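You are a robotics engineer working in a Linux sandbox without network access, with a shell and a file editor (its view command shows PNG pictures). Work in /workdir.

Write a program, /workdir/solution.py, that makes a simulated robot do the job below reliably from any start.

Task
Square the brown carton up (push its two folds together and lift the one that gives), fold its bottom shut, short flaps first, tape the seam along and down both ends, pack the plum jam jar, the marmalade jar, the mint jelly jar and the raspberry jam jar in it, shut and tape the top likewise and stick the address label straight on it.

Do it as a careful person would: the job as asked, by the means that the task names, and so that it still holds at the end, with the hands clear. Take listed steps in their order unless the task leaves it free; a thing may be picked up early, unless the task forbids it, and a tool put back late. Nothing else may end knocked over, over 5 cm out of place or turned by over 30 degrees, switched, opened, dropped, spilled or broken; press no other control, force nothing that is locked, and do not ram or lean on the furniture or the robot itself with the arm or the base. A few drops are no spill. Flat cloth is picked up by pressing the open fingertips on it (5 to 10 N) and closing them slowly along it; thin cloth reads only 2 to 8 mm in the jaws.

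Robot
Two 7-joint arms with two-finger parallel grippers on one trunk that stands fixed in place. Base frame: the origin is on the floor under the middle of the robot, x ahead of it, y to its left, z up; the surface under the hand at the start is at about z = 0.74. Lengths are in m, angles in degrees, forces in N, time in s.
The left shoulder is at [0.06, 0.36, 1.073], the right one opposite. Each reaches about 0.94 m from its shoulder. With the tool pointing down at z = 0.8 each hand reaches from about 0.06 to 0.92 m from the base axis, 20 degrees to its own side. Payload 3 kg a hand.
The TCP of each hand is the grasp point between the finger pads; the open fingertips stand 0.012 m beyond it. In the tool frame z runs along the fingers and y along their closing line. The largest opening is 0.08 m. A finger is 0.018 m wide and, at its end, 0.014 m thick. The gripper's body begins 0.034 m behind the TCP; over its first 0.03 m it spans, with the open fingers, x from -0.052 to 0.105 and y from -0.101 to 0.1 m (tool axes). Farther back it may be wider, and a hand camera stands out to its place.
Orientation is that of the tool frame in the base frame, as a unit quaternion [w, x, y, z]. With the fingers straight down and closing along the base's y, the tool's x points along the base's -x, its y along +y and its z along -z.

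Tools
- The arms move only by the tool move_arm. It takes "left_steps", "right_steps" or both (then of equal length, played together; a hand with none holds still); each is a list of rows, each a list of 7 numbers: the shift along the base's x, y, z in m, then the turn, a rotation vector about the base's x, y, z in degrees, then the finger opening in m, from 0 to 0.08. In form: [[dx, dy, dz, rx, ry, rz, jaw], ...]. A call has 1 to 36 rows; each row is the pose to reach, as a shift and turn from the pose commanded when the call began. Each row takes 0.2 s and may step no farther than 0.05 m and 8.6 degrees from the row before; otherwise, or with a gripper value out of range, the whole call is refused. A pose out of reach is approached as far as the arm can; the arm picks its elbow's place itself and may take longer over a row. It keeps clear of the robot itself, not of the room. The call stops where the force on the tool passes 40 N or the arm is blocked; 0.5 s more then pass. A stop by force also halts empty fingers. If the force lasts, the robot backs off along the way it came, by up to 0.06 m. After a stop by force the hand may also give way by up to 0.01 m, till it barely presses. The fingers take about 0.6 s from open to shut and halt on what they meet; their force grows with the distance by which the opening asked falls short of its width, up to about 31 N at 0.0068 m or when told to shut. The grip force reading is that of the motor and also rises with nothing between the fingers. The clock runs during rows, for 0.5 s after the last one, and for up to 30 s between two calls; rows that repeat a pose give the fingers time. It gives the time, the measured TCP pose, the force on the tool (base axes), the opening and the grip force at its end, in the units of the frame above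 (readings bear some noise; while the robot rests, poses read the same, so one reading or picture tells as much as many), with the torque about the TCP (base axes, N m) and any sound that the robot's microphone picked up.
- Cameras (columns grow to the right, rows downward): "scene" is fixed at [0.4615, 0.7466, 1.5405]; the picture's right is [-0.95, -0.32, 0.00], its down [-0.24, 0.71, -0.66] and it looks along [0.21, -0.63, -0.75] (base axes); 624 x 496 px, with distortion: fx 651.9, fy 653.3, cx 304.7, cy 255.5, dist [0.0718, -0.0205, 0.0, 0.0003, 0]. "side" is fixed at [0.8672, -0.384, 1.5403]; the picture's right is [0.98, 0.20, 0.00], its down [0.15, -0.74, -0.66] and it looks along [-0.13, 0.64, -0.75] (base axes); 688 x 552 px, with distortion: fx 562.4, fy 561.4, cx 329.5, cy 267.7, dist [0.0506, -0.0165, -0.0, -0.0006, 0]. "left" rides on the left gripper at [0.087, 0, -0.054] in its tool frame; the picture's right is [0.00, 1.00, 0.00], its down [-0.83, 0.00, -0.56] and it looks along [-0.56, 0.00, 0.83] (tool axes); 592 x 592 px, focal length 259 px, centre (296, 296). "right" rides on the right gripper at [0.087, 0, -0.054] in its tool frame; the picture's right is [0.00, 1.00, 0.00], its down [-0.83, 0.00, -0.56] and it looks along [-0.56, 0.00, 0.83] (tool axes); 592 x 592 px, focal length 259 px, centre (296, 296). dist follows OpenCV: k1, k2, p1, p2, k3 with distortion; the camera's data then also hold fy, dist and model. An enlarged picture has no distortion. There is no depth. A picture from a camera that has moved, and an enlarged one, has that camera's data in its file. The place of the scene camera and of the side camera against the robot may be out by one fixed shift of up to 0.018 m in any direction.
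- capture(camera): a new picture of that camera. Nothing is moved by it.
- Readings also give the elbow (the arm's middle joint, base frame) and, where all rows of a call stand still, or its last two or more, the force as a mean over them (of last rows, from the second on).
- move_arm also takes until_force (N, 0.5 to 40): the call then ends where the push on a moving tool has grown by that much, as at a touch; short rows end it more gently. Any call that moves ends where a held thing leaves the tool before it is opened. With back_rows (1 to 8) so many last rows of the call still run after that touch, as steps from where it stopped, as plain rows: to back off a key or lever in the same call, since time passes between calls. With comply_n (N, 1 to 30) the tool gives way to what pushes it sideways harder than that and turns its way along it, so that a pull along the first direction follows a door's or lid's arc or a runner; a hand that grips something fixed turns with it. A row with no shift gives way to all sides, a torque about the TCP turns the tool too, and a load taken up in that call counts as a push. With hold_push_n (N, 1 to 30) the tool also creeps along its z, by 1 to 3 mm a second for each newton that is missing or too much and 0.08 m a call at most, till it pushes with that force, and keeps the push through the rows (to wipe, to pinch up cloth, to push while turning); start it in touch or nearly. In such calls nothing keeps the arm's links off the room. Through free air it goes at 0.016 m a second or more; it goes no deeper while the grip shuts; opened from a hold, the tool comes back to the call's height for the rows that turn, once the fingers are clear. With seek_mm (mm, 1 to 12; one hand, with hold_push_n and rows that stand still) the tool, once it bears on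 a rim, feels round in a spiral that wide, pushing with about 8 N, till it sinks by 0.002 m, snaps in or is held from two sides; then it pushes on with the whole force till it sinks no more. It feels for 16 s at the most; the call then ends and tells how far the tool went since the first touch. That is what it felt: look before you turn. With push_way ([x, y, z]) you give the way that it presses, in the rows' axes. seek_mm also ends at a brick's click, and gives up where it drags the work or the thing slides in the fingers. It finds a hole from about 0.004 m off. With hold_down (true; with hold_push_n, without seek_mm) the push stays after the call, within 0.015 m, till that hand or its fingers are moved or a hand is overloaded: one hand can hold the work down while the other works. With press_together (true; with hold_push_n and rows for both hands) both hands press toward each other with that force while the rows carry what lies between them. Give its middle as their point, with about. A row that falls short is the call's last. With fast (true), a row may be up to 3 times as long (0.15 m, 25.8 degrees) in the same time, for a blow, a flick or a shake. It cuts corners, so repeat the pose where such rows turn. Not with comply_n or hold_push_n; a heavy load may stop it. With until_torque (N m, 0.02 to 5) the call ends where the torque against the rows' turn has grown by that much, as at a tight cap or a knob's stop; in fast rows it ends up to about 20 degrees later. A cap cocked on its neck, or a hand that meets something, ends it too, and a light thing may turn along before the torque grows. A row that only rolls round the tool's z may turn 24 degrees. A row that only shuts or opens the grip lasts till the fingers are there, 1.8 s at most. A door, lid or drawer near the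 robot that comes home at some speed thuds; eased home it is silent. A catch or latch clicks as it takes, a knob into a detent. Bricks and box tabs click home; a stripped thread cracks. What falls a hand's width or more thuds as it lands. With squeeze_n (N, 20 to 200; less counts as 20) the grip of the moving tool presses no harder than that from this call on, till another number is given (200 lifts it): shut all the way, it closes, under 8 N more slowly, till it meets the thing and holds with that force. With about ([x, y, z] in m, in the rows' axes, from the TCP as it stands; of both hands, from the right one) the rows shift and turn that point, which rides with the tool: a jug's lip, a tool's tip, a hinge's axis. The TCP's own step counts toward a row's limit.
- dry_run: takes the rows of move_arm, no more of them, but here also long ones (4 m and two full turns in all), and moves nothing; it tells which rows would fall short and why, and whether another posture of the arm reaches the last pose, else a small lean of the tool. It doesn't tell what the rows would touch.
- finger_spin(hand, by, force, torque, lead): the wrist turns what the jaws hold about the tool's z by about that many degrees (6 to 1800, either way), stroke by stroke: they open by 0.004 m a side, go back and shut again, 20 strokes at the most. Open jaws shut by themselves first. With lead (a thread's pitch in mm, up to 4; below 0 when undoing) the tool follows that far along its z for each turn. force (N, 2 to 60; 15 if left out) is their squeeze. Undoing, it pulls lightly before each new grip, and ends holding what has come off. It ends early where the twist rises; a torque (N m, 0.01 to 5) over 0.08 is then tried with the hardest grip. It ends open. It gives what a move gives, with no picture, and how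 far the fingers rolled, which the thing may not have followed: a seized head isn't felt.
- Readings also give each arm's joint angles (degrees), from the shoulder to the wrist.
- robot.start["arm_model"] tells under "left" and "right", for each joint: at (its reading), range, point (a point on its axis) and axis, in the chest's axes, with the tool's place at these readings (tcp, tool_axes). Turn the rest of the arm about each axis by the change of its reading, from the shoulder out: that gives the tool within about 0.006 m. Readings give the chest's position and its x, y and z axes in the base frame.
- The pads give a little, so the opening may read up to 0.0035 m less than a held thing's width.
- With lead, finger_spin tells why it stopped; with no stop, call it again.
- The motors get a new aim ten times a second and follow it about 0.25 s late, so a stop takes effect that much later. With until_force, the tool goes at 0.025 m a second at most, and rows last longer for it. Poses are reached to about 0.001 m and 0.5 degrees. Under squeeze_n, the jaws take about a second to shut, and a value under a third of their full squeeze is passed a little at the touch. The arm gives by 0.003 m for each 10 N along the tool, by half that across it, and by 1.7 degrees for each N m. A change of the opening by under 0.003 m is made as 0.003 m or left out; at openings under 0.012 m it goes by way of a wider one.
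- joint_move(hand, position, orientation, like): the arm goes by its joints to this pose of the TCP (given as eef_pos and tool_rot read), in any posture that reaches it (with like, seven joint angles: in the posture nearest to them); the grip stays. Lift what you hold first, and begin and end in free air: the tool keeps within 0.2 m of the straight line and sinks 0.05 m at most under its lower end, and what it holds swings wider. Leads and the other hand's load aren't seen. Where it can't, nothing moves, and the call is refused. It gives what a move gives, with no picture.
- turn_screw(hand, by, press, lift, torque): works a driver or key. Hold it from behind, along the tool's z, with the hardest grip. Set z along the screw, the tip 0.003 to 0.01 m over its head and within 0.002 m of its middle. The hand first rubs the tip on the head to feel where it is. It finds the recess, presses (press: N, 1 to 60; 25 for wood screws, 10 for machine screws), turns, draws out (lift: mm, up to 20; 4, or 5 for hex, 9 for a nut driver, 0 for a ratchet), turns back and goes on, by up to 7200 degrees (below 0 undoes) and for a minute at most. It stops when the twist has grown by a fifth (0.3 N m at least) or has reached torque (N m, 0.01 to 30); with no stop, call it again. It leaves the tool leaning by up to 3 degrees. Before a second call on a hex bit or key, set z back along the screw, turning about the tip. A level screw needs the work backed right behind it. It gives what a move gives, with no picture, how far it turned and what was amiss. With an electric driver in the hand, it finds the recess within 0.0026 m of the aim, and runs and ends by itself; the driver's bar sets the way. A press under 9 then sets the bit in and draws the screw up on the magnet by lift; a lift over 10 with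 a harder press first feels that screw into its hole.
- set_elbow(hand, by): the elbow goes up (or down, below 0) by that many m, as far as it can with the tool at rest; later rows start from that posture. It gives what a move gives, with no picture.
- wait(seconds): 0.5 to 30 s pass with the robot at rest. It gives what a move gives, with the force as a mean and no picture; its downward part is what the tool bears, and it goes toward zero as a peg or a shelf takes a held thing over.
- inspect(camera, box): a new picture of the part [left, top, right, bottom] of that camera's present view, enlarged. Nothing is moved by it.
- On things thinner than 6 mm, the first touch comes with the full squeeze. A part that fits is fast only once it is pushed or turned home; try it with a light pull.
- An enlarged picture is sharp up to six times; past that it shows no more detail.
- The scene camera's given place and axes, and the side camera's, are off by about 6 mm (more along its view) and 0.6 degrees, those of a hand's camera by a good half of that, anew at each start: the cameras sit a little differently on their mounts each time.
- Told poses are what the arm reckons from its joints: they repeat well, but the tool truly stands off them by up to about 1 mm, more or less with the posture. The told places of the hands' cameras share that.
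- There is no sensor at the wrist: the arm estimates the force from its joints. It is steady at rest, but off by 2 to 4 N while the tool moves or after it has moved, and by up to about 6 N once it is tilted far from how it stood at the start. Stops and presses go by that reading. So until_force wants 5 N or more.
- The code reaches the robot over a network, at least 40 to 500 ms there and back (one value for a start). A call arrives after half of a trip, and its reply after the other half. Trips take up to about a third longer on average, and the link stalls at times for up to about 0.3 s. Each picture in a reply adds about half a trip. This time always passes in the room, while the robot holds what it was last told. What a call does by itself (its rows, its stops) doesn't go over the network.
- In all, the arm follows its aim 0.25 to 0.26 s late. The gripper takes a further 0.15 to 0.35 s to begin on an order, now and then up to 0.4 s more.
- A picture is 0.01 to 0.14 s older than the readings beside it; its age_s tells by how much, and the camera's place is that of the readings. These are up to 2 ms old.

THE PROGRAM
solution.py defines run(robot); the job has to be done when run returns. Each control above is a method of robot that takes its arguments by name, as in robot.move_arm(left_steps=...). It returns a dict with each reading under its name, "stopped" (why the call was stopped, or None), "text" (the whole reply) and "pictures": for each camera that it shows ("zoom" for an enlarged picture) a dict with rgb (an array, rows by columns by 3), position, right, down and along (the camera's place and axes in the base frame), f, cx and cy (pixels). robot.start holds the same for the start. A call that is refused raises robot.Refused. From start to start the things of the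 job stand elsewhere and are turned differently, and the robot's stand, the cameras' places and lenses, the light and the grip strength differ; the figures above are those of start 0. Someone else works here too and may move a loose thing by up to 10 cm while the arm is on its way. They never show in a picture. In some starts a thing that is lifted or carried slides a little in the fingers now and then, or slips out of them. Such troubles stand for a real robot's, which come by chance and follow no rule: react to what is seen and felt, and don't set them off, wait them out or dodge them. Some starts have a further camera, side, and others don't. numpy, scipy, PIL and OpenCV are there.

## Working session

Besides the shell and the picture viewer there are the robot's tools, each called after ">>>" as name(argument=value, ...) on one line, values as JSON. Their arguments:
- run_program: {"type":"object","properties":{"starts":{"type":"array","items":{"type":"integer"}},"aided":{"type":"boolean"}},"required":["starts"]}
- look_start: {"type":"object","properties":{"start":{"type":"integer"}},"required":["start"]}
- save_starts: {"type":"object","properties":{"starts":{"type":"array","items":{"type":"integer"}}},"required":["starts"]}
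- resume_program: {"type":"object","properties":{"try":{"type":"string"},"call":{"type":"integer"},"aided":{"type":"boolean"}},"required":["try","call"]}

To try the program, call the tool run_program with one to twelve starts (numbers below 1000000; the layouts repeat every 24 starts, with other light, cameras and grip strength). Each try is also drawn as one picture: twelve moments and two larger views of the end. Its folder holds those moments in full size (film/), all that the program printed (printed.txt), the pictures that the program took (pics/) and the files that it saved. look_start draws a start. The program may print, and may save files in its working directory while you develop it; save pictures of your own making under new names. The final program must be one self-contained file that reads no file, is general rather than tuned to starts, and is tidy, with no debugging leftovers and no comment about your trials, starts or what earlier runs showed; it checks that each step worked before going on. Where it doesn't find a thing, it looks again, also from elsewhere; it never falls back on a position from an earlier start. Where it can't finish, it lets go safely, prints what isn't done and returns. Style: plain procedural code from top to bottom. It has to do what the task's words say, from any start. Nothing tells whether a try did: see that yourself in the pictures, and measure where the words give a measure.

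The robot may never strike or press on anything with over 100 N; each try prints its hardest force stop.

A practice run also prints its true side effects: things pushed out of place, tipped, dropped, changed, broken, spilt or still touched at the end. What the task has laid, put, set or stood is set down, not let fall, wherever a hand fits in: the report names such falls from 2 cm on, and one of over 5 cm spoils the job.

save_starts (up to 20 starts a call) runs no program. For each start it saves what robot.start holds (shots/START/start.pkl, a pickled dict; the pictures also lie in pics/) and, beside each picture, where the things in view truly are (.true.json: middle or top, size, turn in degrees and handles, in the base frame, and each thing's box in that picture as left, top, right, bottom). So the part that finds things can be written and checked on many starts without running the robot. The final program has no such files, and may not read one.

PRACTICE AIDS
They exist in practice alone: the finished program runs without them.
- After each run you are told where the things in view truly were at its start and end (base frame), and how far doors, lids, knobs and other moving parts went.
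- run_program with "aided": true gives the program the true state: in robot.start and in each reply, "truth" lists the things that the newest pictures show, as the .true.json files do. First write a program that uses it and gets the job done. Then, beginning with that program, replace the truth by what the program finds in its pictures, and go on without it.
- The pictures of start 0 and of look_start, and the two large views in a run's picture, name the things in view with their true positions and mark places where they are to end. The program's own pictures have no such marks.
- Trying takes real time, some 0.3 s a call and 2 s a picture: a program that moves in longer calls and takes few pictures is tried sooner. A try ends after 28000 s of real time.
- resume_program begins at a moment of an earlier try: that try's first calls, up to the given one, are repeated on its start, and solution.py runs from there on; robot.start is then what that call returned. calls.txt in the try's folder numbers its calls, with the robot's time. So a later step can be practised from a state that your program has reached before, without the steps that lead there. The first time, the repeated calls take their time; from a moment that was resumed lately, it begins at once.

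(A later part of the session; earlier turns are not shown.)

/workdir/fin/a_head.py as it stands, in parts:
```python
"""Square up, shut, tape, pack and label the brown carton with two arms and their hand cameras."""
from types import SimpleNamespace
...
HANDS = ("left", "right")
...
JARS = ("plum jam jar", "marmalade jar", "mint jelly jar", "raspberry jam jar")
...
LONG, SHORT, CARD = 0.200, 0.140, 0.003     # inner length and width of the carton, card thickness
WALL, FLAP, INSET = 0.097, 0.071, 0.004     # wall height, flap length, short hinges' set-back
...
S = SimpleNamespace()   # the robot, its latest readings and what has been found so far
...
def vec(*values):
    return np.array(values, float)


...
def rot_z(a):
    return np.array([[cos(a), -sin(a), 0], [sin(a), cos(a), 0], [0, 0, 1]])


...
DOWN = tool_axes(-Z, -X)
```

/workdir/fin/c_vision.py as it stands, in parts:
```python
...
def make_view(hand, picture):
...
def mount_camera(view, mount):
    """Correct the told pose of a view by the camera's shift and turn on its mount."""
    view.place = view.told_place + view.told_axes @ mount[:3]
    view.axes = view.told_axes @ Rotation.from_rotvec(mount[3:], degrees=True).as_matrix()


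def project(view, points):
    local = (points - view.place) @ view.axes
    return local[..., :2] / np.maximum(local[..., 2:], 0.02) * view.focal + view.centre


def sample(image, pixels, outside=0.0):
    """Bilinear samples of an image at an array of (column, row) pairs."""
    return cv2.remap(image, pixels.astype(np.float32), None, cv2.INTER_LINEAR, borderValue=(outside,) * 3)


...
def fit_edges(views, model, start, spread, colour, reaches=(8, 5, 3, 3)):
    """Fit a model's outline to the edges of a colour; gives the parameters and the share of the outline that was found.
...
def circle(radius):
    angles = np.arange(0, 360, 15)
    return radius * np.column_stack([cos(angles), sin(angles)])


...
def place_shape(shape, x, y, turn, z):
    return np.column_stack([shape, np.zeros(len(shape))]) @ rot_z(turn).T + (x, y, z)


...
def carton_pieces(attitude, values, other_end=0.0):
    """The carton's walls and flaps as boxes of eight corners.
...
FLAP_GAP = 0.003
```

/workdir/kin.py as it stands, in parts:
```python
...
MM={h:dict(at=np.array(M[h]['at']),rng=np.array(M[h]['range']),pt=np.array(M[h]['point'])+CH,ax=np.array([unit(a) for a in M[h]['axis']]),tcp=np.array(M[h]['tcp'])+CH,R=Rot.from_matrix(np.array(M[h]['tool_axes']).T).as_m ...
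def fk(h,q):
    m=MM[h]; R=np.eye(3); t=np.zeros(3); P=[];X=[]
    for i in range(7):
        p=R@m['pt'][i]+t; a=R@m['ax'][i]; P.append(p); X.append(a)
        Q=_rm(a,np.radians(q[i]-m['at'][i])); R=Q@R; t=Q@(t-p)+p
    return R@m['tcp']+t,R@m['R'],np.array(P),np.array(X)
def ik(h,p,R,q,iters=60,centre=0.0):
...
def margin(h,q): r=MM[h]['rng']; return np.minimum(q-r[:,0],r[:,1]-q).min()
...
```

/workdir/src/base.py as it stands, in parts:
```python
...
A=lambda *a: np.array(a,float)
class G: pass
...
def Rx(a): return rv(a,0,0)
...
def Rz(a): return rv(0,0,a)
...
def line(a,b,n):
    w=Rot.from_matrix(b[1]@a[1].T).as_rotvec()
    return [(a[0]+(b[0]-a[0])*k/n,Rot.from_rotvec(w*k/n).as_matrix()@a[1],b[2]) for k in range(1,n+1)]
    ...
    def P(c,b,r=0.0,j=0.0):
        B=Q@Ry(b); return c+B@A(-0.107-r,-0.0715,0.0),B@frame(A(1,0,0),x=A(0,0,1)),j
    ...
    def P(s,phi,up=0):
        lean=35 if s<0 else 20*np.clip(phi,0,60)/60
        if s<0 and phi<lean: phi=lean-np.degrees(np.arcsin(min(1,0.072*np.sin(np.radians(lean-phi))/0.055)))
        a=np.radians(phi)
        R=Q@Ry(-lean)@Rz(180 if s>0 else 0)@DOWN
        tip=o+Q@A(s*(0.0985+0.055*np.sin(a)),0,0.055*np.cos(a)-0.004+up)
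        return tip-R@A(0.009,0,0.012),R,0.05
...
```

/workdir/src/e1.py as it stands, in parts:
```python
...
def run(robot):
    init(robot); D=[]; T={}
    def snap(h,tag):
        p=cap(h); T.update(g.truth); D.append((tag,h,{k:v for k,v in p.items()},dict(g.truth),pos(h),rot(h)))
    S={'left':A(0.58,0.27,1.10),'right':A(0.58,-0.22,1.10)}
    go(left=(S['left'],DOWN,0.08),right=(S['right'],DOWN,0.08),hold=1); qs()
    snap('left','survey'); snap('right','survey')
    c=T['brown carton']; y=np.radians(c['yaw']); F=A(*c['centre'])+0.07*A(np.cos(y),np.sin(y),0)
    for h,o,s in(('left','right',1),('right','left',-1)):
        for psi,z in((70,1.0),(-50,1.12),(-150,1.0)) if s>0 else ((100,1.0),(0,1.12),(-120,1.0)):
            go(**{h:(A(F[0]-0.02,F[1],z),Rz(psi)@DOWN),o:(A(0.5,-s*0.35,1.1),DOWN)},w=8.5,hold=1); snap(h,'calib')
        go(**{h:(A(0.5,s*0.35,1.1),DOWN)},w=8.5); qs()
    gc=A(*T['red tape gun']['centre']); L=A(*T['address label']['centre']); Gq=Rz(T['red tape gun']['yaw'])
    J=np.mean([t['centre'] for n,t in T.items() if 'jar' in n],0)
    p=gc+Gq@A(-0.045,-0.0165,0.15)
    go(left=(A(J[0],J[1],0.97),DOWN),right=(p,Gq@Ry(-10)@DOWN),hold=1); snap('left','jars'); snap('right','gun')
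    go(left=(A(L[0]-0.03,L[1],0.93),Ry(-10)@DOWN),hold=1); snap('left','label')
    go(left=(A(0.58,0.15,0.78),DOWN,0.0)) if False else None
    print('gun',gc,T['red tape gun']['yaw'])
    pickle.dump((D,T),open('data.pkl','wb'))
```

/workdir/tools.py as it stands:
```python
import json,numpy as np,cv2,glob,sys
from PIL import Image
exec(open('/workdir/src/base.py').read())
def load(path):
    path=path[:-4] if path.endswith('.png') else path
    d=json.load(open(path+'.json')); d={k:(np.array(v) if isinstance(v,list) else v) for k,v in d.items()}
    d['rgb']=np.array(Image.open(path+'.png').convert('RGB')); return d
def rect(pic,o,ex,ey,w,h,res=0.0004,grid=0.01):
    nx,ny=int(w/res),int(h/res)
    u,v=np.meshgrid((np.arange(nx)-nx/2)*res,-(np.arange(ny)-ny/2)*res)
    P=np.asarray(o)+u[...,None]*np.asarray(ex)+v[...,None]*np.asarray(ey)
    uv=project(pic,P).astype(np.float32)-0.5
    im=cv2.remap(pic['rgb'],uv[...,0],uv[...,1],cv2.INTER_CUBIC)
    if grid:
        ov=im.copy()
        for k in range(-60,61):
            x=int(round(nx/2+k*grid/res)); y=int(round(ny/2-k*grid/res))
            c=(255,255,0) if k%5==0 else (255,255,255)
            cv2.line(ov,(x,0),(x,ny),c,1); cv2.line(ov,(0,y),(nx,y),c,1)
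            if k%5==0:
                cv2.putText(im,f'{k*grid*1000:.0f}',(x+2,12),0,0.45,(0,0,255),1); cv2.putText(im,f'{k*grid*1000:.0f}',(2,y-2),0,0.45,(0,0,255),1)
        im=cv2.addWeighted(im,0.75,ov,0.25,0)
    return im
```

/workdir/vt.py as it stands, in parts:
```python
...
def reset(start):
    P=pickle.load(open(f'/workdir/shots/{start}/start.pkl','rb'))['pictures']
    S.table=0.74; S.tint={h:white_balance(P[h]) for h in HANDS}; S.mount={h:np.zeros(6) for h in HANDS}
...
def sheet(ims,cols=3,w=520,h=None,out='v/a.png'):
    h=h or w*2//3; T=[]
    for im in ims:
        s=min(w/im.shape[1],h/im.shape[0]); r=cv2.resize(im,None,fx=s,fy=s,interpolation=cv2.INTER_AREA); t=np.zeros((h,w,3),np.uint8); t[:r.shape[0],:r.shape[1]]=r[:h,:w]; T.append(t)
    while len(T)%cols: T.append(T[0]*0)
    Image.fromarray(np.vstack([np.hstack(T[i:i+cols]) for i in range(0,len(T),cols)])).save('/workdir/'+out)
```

View /workdir/v/a.png

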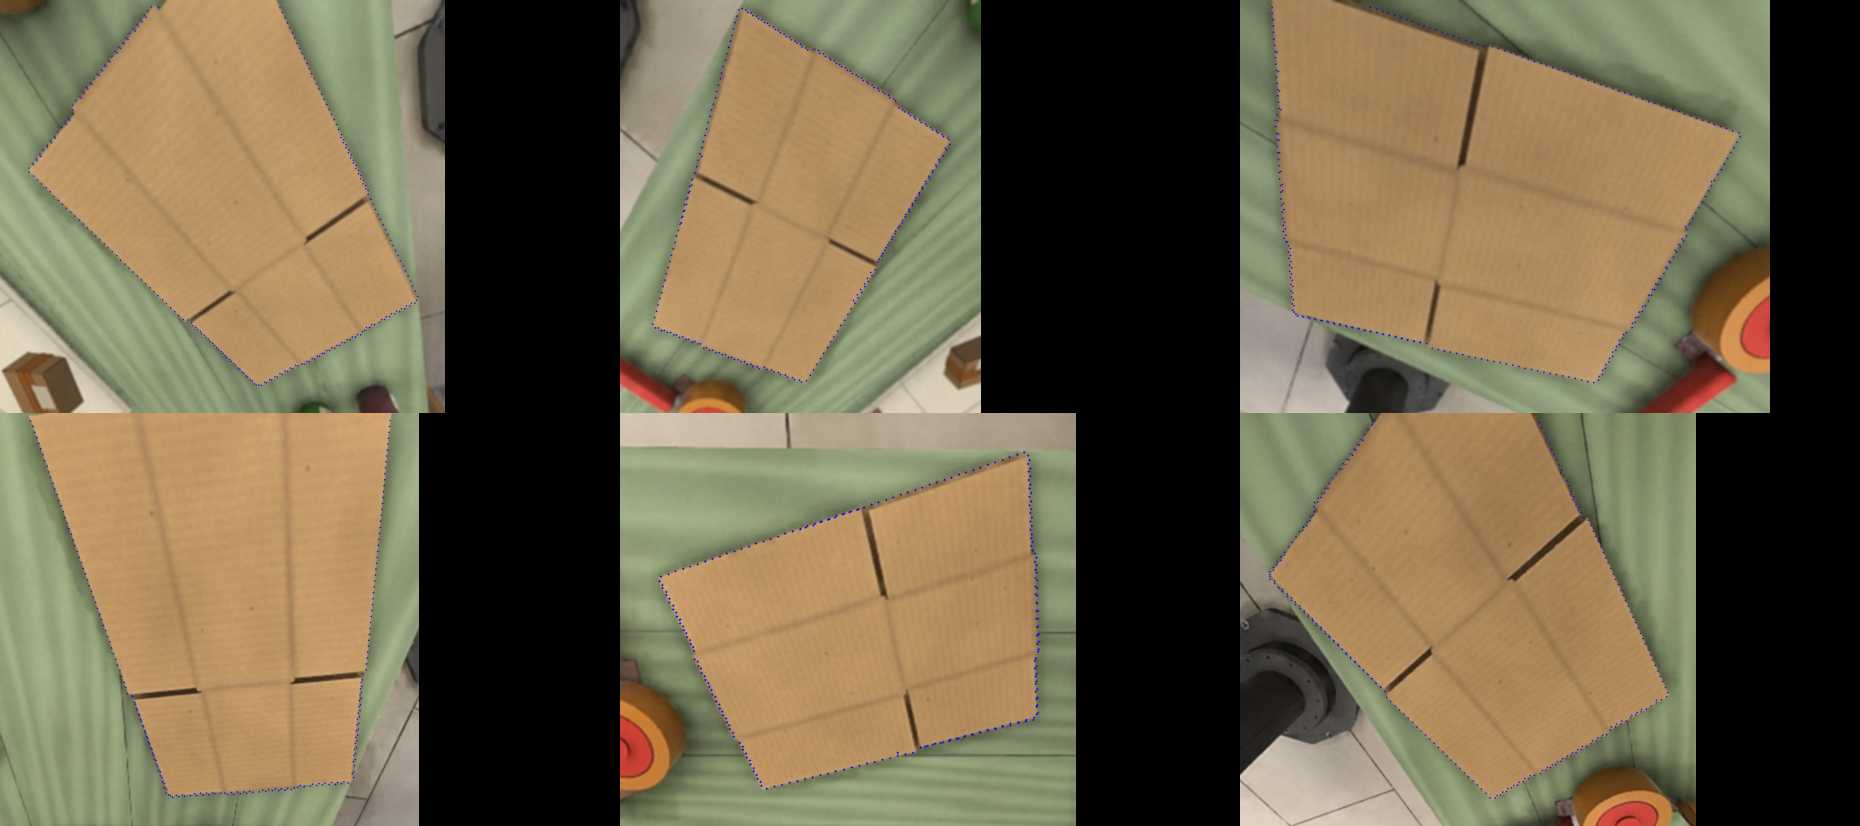

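```bash
cd /workdir; cat > /tmp/t2.py <<'E'
exec(open('/workdir/vt.py').read())
ims=[]
for s in (3,9,10):
    reset(s); D,T=pickle.load(open(f'/workdir/runs/050_start{s}/data.pkl','rb'))
    V=[make_view(d[1],d[2]) for d in D]; t0=time.time()
    c=T['brown carton']; v=[*c['centre'][:2],c['yaw']+90,2.7,0,0,0,0]
    def model(v,view):
        global WALL,FLAP,FLAP_GAP,INSET,LONG
        k=8+6*HANDS.index(view.hand); mount_camera(view,v[k:k+6]); S.table=v[20]; FLAP=v[21]; FLAP_GAP=v[22]; INSET=v[23]; LONG=v[24]
        return carton_pieces('lying',v)[3:9]
    v,q=fit_edges(V[:8],model,[*v,*np.zeros(12),0.74,0.071,0.003,0.004,0.2],[.01,.01,5,0,0,0,0,0]+[.003,.003,.003,.3,.3,.3]*2+[0.003,0.003,0.003,0.003,0.003],'card',(8,5,3,3,3))
    print(c['centre'],v[:3],q.round(2),v[8:14],v[14:20],v[20:])
    S.table=0.74
    for w in V: mount_camera(w,v[8:14] if w.hand=='left' else v[14:20])
    def col(w,P): return sample(w.colours,project(w,np.array(P))[None])[0].mean(0).round(2)
    for n in JARS:
        c=T[n]['centre']; print('  ',n,col(V[8],place_shape(circle(0.01),c[0],c[1],0,0.807)),[col(V[8],place_shape(circle(r),c[0],c[1],0,0.807)) for r in (0.022,0.024)])
    t=T['red tape gun']; Q=rot_z(t['yaw']); c=vec(*t['centre'][:2],0); print('   gun',t)
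    print('   ',[col(V[9],place_shape(circle(r),*(c+Q@vec(0.034,0.01,0))[:2],0,0.798)) for r in (0.02,0.045)],col(V[9],[c+Q@vec(x,-0.0165,0.78) for x in(-0.06,-0.08)]))
    def rect(w,o,Q,z,W,H,res=0.0004):
        u,vv=np.meshgrid(np.arange(-W,W,res),-np.arange(-H,H,res)); P=o+u[...,None]*Q[:,0]+vv[...,None]*Q[:,1]+vec(0,0,z)
        im=sample(w.rgb,project(w,P)).astype(np.uint8); ov=im.copy()
        for k in range(-30,31):
            x=int(round((W+k*0.01)/res)); y=int(round((H-k*0.01)/res)); cc=(255,255,0) if k%5==0 else (255,255,255)
            cv2.line(ov,(x,0),(x,9999),cc,1); cv2.line(ov,(0,y),(9999,y),cc,1)
        return cv2.addWeighted(im,0.75,ov,0.25,0)
    if s!=10:
        ims+=[rect(V[9],c,Q,0.798,0.17,0.08),rect(V[9],c,Q,0.785,0.17,0.08)]
    t=T['address label']; c=vec(*t['centre'][:2],0); Q=rot_z(t['yaw']+90); print('   label',col(V[10],[c+Q@vec(x,0.026,0.815) for x in(-0.03,0,0.03)]))
    if s==3: ims+=[rect(V[10],c,Q,0.815,0.1,0.05,0.00025),rect(V[8],vec(*T[JARS[0]]['centre'][:2],0),np.eye(3),0.807,0.1,0.05,0.00025)]
sheet(ims,2,850,400)
E
python3 /tmp/t2.py
```

```text
[0.682, 0.103, 0.742] [ 0.6834  0.1036 15.7239] 0.95 [ 0.0018  0.0012  0.003  -0.1258 -0.0953  0.1334] [-0.0055  0.0028  0.0026  0.0756  0.3969  0.016 ] [0.7424 0.0704 0.0028 0.0033 0.1994]
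   plum jam jar [0.59 0.31 3.93] [array([ 0.15, -0.44,  4.83], dtype=float32), array([ 0.07, -0.45,  4.89], dtype=float32)]
   marmalade jar [ 0.66 -0.94  4.69] [array([ 0.25, -0.6 ,  4.87], dtype=float32), array([ 0.12, -0.48,  4.82], dtype=float32)]
   mint jelly jar [-0.51 -0.77  4.93] [array([-0.03, -0.57,  5.03], dtype=float32), array([ 0.03, -0.44,  5.04], dtype=float32)]
   raspberry jam jar [1.21 0.13 3.91] [array([ 0.31, -0.43,  4.83], dtype=float32), array([ 0.11, -0.48,  4.92], dtype=float32)]
   gun {'name': 'red tape gun', 'centre': [0.745, -0.232, 0.769], 'size': [0.307, 0.125, 0.058], 'yaw': -5.0, 'tilt': 0, 'foot_top_z': [0.74, 0.798], 'handles': [[0.65, -0.242, 0.769]]}
    [array([ 1.01, -0.12,  4.27], dtype=float32), array([ 0.37, -0.71,  4.92], dtype=float32)] [ 1.03 -0.12  4.31]
   label [-0.   -0.05  5.33]
[0.722, 0.077, 0.742] [  0.7214   0.0776 -24.7632] 0.98 [ 0.0009 -0.0013  0.     -0.3328 -0.1266 -0.2426] [-0.0027 -0.0008  0.0022  0.1018 -0.0308  0.0067] [0.7431 0.0705 0.0028 0.0036 0.2   ]
   plum jam jar [0.57 0.29 4.07] [array([ 0.15, -0.44,  4.94], dtype=float32), array([ 0.1 , -0.51,  4.94], dtype=float32)]
   marmalade jar [ 0.63 -0.86  4.81] [array([ 0.22, -0.57,  5.15], dtype=float32), array([ 0.09, -0.47,  5.19], dtype=float32)]
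   mint jelly jar [-0.49 -0.76  5.03] [array([-0.02, -0.57,  5.13], dtype=float32), array([ 0.04, -0.45,  5.13], dtype=float32)]
   raspberry jam jar [1.15 0.11 4.01] [array([ 0.27, -0.44,  5.  ], dtype=float32), array([ 0.1 , -0.46,  5.09], dtype=float32)]
   gun {'name': 'red tape gun', 'centre': [0.76, -0.223, 0.769], 'size': [0.307, 0.125, 0.058], 'yaw': 1.0, 'tilt': 0, 'foot_top_z': [0.74, 0.798], 'handles': [[0.667, -0.242, 0.769]]}
    [array([ 1.  , -0.11,  4.37], dtype=float32), array([ 0.37, -0.7 ,  5.03], dtype=float32)] [ 0.98 -0.12  4.47]
   label [-0.01 -0.04  5.37]
[0.659, 0.077, 0.742] [ 0.659   0.0775 34.3726] 0.93 [-0.0011 -0.0034 -0.0037 -0.15    0.0675 -0.0833] [-0.0016  0.0023  0.005  -0.0858 -0.1242  0.2806] [0.7421 0.0706 0.0027 0.0022 0.2   ]
   plum jam jar [0.61 0.32 3.86] [array([ 0.15, -0.42,  4.76], dtype=float32), array([ 0.08, -0.45,  4.81], dtype=float32)]
   marmalade jar [ 0.67 -0.96  4.68] [array([ 0.27, -0.58,  4.86], dtype=float32), array([ 0.11, -0.48,  4.8 ], dtype=float32)]
   mint jelly jar [-0.51 -0.77  4.81] [array([ 0.02, -0.55,  4.95], dtype=float32), array([ 0.06, -0.46,  4.93], dtype=float32)]
   raspberry jam jar [1.21 0.13 3.81] [array([ 0.29, -0.42,  4.76], dtype=float32), array([ 0.12, -0.45,  4.84], dtype=float32)]
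   gun {'name': 'red tape gun', 'centre': [0.781, -0.316, 0.769], 'size': [0.307, 0.125, 0.058], 'yaw': -13.0, 'tilt': 0, 'foot_top_z': [0.74, 0.798], 'handles': [[0.686, -0.313, 0.769]]}
    [array([ 1.01, -0.11,  4.08], dtype=float32), array([ 0.39, -0.69,  4.72], dtype=float32)] [ 1.04 -0.11  4.14]
   label [ 0.   -0.04  5.22]
```

View /workdir/v/a.png

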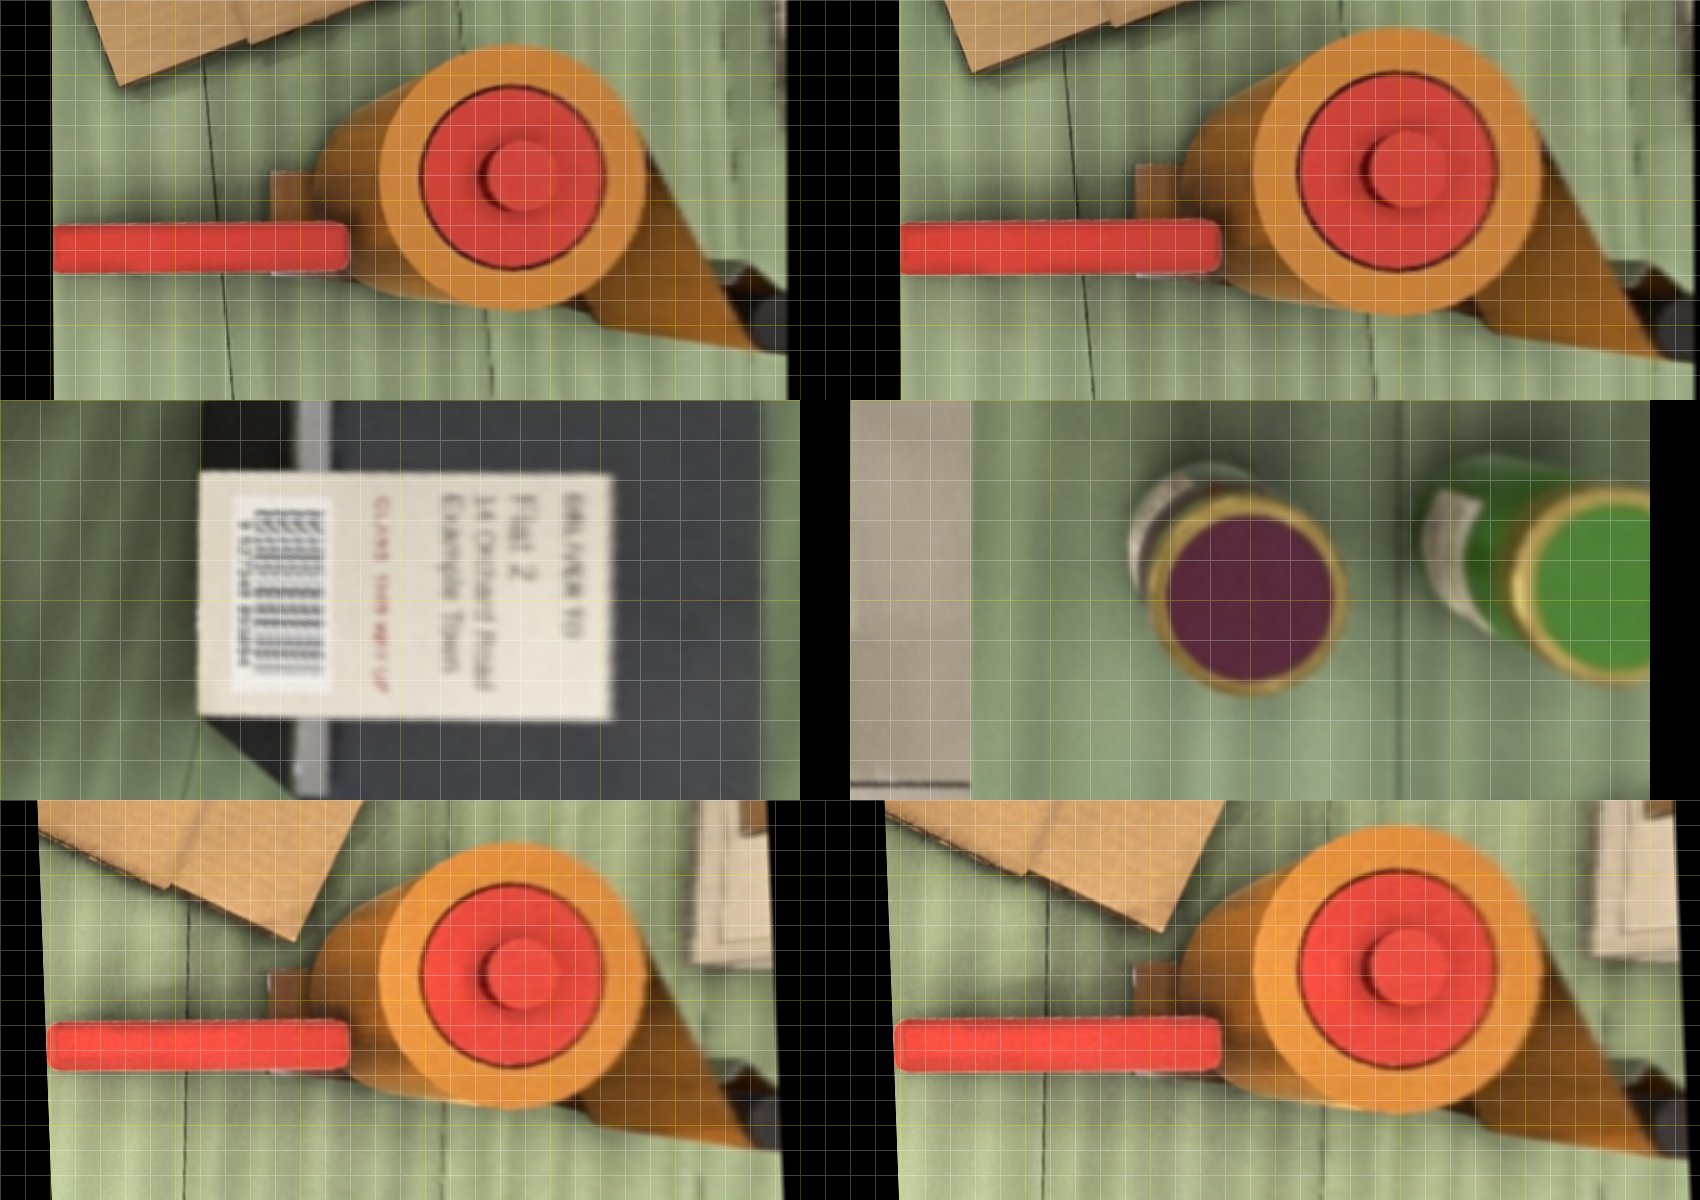

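```bash
cd /workdir
cat > /tmp/k.py <<'E'
import sys; sys.path.insert(0,'/workdir')
from kin import *
def near(h,p,R,q):
    q,e=ik(h,p,R,q,120,1.0); P=fk(h,q)[2]; print(h,p,q.round(0),'err',round(e,4),'m',margin(h,q).round(0),'elbow',P[3].round(2),'wrist',P[4].round(2))
for h,s in(('left',1),('right',-1)):
    q0=[-6*s,10,4*s,110,3*s,50,-90*s]
    near(h,A(0.65,0.03+s*0.19,1.10),Rx(-s*18)@Rz(-s*90)@DOWN,q0 if s>0 else [6,10,-4,110,-3,50,-90])
    near(h,A(0.65,0.03+s*0.19,1.10),Rx(-s*18)@Rz(-s*90)@DOWN,[-6*s,10,4*s,110,3*s,50,90])
    near(h,A(0.58,s*0.25,1.10),DOWN,[-6*s,10,4*s,110,3*s,50,0])
    for psi in(-90,-160):
      for j7 in (-120,120):
        near(h,A(0.66,0.0+s*0.14,1.02),Rz(s*psi)@DOWN,[-6*s,10,4*s,110,3*s,50,j7])
print(MM['left']['rng'],MM['right']['rng'])
import json,glob
for k in range(18):
    T={}
    for f in glob.glob(f'/workdir/shots/{k}/pics/*.true.json'):
        for t in json.load(open(f)): T[t['name']]=t
    print(k,T['brown carton']['centre'][:2],T['brown carton']['yaw']+90,[T[n]['centre'][:2] for n in T if 'jar' in n],T.get('address label',{}).get('centre'),T.get('address label',{}).get('yaw'))
E
python3 /tmp/k.py; grep -h "REACH" runs/*/printed.txt | head -3; grep -h "STOP" runs/*/printed.txt | cut -c1-90 | sort | uniq -c | sort -rn | head -8
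```

```text
left [0.65 0.22 1.1 ] [ -2.   8.  11. 106.  18.  64. -89.] err 0.0 m 68.0 elbow [0.18 0.35 1.38] wrist [0.56 0.29 1.3 ]
left [0.65 0.22 1.1 ] [  74.   67. -105.  101.   80.  108.  119.] err 0.6438 m 0.0 elbow [0.22 0.11 1.21] wrist [0.57 0.24 1.31]
left [0.58 0.25 1.1 ] [  2.  -4.  10. 119.   1.  65.  11.] err 0.0 m 55.0 elbow [0.12 0.34 1.39] wrist [0.49 0.27 1.31]
left [0.66 0.14 1.02] [ 11.  18.  10. 102.  -4.  60. -68.] err 0.0 m 72.0 elbow [0.23 0.31 1.35] wrist [0.58 0.17 1.23]
left [0.66 0.14 1.02] [  77.   90. -109.   96.   88.  108.  119.] err 0.6898 m 0.0 elbow [0.21 0.07 1.1 ] wrist [0.58 0.11 1.23]
left [0.66 0.14 1.02] [   3.   19.   19.  102.   -7.   60. -135.] err 0.0 m 72.0 elbow [0.24 0.32 1.35] wrist [0.58 0.18 1.23]
left [0.66 0.14 1.02] [  77.   90. -109.   96.   88.  109.  119.] err 0.3235 m 0.0 elbow [0.21 0.07 1.1 ] wrist [0.58 0.11 1.23]
right [ 0.65 -0.16  1.1 ] [ 11.   9.   4. 104.  19.  63. -84.] err 0.0 m 70.0 elbow [ 0.19 -0.33  1.37] wrist [ 0.56 -0.23  1.29]
right [ 0.65 -0.16  1.1 ] [  3.  10.  12. 104.  17.  63. -83.] err 0.0 m 70.0 elbow [ 0.19 -0.34  1.37] wrist [ 0.56 -0.23  1.29]
right [ 0.58 -0.25  1.1 ] [ 12.  -4.   0. 119.   0.  65.  12.] err 0.0 m 55.0 elbow [ 0.12 -0.35  1.39] wrist [ 0.49 -0.27  1.31]
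right [ 0.66 -0.14  1.02] [ 19.  18.   1. 102.  -0.  60. -70.] err 0.0 m 72.0 elbow [ 0.23 -0.3   1.35] wrist [ 0.58 -0.17  1.23]
right [ 0.66 -0.14  1.02] [  77.   90. -109.   96.   88.  109.  119.] err 0.6899 m 0.0 elbow [ 0.21 -0.07  1.1 ] wrist [ 0.58 -0.11  1.23]
right [ 0.66 -0.14  1.02] [  11.   19.   11.  102.   -4.   60. -137.] err 0.0 m 72.0 elbow [ 0.23 -0.31  1.35] wrist [ 0.58 -0.17  1.23]
right [ 0.66 -0.14  1.02] [  77.   91. -109.   96.   89.  109.  119.] err 0.3235 m 0.0 elbow [ 0.21 -0.07  1.1 ] wrist [ 0.58 -0.11  1.23]
[[-164.  164.]
 [ -99.   99.]
 [-164.  164.]
 [   6.  174.]
 [-164.  164.]
 [ -33.  179.]
 [-209.  119.]] [[-164.  164.]
 [ -99.   99.]
 [-164.  164.]
 [   6.  174.]
 [-164.  164.]
 [ -33.  179.]
 [-209.  119.]]
  REACH ['right hand out of reach, approached as far as the arm can: row 32 (row 32: joint 2, 7 at its end (1 is at the shoulder); short by 0.003 m and 6.0 degrees)']
  REACH ['right hand out of reach, approached as far as the arm can: row 9 (row 9: the arm would meet the other arm; short by 0.007 m and 4.0 degrees)']
  REACH ['right hand out of reach, approached as far as the arm can: row 1 (row 1: the arm would meet the other arm; short by 0.007 m and 7.0 degrees)']
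      2   STOP stopped in row 9 (right hand): the force on the tool changed by as much as was aske
      1   STOP stopped in row 8 (left hand): the force on the tool passed its limit at 43 N (the r
      1   STOP stopped in row 7 (right hand): the force on the tool passed its limit at 53 N (the 
      1   STOP stopped in row 6 (left hand): the force on the tool passed its limit at 52 N (the r
      1   STOP stopped in row 4 (right hand): the held thing left the tool; the commanded pose is 
      1   STOP stopped in row 3 (right hand): the force on the tool passed its limit at 45 N (the 
      1   STOP stopped in row 3 (left hand): the force on the tool passed its limit at 49 N (the r
      1   STOP stopped in row 26 (right hand): the force on the tool passed its limit at 50 N (theTraceback (most recent call last):
  File "/tmp/k.py", line 18, in <module>
    for t in json.load(open(f)): T[t['name']]=t
                                   ~^^^^^^^^
TypeError: string indices must be integers, not 'str'
```

```bash
cd /workdir; for r in 029 035 036 038 039 040 041; do echo "=== $r"; awk '/^def run/,0' runs/${r}_start17/solution.py | cut -c1-230 | head -14; done; tail -3 runs/046_start17/calls.txt | cut -c1-150; grep -h "^brown\|^ *plum" runs/046_start17/printed.txt | head -3
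```

```text
=== 029
def run(robot):
    init(robot); g.cmd['right'][2]=0
    o,Q=A(0.654,0.052,0.907),Rz(-8); o=o+Q@A(-0.003,0,0)
    P=lambda x,z,gam=0: gun_pose(o,Q,x,z,gam)
    def show(tag,x=0.05):
        brief(tag); print(g.r['right_torque']); zoom('scene',o+A(x,0.015,-0.04),0.08); tape_truth()
    go(left=long_pose(o,Q,1,90,r=0.03,gap=-0.006),right=P(-0.107,-0.06,-55))
    for gam,x in((-45,0),(-38,0),(-32,0.002),(-26,0.004),(-20,0.007)):
        go(right=P(-0.107-x,-0.06,gam),w=3,hold=1); show(gam,-0.1)
    go(right=P(-0.15,-0.06,-20),v=0.01); show('away',-0.1)
    go(right=P(-0.18,0.05,-20)); show('away',-0.1)
    mv('left',pos('left')+A(0,0.1,0.15)); zoom('side',o,0.16); tape_truth(); ctr()
=== 035
def run(robot):
    init(robot)
    Q=Rz(-7); c=A(0.653,0.064,0.859)+Q@A(-0.003,0,0)
    def trial(tag,tilt=45,j=0.04,roll=0,gp=-0.005,gz=0.005):
        def one(s,dz,gp):
            p,R,_=squeeze_pose(c+A(0,0,dz),Q,s,0,gp,tilt=tilt,gz=gz)
            if roll:
                tip=p+R@A(-0.009,0,0.012); w=unit(np.cross(Q[:,1],R[:,1])); M=Rot.from_rotvec(w*roll,degrees=True).as_matrix(); R=M@R; p=tip-R@A(-0.009,0,0.012)+Q@A(0,s*(j/2)*np.sin(np.radians(abs(roll))),0)
            return p,R,j
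        both=lambda dz,gp: dict(left=one(1,dz,gp),right=one(-1,dz,gp))
        go(**both(0,0.012),hold=1); go(**both(0,gp),v=0.01,hold=2); a=force('left'),force('right'),pos('left')[1]-pos('right')[1]
        go(**both(-0.012,gp),v=0.004,hold=1); print(tag,a[0][1],a[1][1],round(a[2],4),'->',force('left')[1:],force('right')[1:])
        go(**both(0,0.012))
    for t in(60,64,68,72,76): trial(f'tilt{t}',tilt=t,gz=0.02)
=== 036
def run(robot):
    init(robot)
    Q=Rz(-7); c=A(0.653,0.064,0.859)+Q@A(-0.003,0,0)
    tip_over(c,Q,A(0.65,0.04,0))
    if abs(g.truth['brown carton']['centre'][2]-0.843)>0.005: return
    jm('left',PARK['left'],DOWN,[-6,-10,4,130,3,50,-5])
    stand_up(A(0.65,0.04,0.843),Q,A(0.64,0.04,0))
=== 038
def run(robot):
    init(robot)
    Q=Rz(-7); o=A(0.635,0.04,0.838)
    mv('left',PARK['left'],DOWN)
    splay_short(o,Q); go(left=(PARK['left'],)); jm('right',PARK['right'],DOWN,[6,-10,-4,130,-3,50,5]); see()
    t=g.truth['brown carton inside']; o=A(*t['top'][:2],0.838); Q=Rz(t['yaw']); print(o,t['yaw'])
    for jar,sx,sy in(((0.615,0.323),1,-1),((0.615,0.405),-1,-1),((0.7,0.32),1,1),((0.7,0.405),-1,1)): pack(o,Q,jar,sx,sy)
    mv('left',PARK['left']); see(half=0.2); tr('jar')
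=== 039
def run(robot):
    init(robot)
    Q=Rz(-7); o=A(0.635,0.04,0.838)
    mv('left',PARK['left'],DOWN)
    splay_short(o,Q); go(left=(PARK['left'],)); jm('right',PARK['right'],DOWN,[6,-10,-4,130,-3,50,5]); see()
    t=g.truth['brown carton inside']; o=A(*t['top'][:2],0.838); Q=Rz(t['yaw']); print(o,t['yaw'])
    for jar,sx,sy in(((0.615,0.323),1,-1),((0.615,0.405),-1,-1),((0.7,0.32),1,1),((0.7,0.405),-1,1)): pack(o,Q,jar,sx,sy)
    mv('left',PARK['left']); see(half=0.2); tr('jar')
=== 040
def run(robot):
    init(robot)
    Q=Rz(-10); o=A(0.639,0.037,0.838)+Q@A(0.003,0,0)
    push_short('right',o,Q,1); jm('right',PARK['right'],DOWN,[6,-10,-4,130,-3,50,5])
    push_short('left',o,Q,-1); 
    close_long(o,Q); see(half=0.2); qs()
=== 041
def run(robot):
    init(robot)
    Q=Rz(-10); o=A(0.640,0.040,0.838)+Q@A(0.003,0,0)
    tape(o,Q,(0.739,-0.288),10); see(half=0.15); zoom('scene',o,0.15); tr('gun')
    L=A(0.79,0.37,0.815)
    p,R=view_pose(L,L+A(-0.14,0,0.14)); jm('left',p,R,[0,20,0,110,0,50,0]); qs(); zoom('left',L,0.09); tr('label')
    zoom('scene',L,0.08); zoom('side',L,0.08)
310 584.4 s move_arm
311 584.5 s capture
312 584.6 s inspect
```

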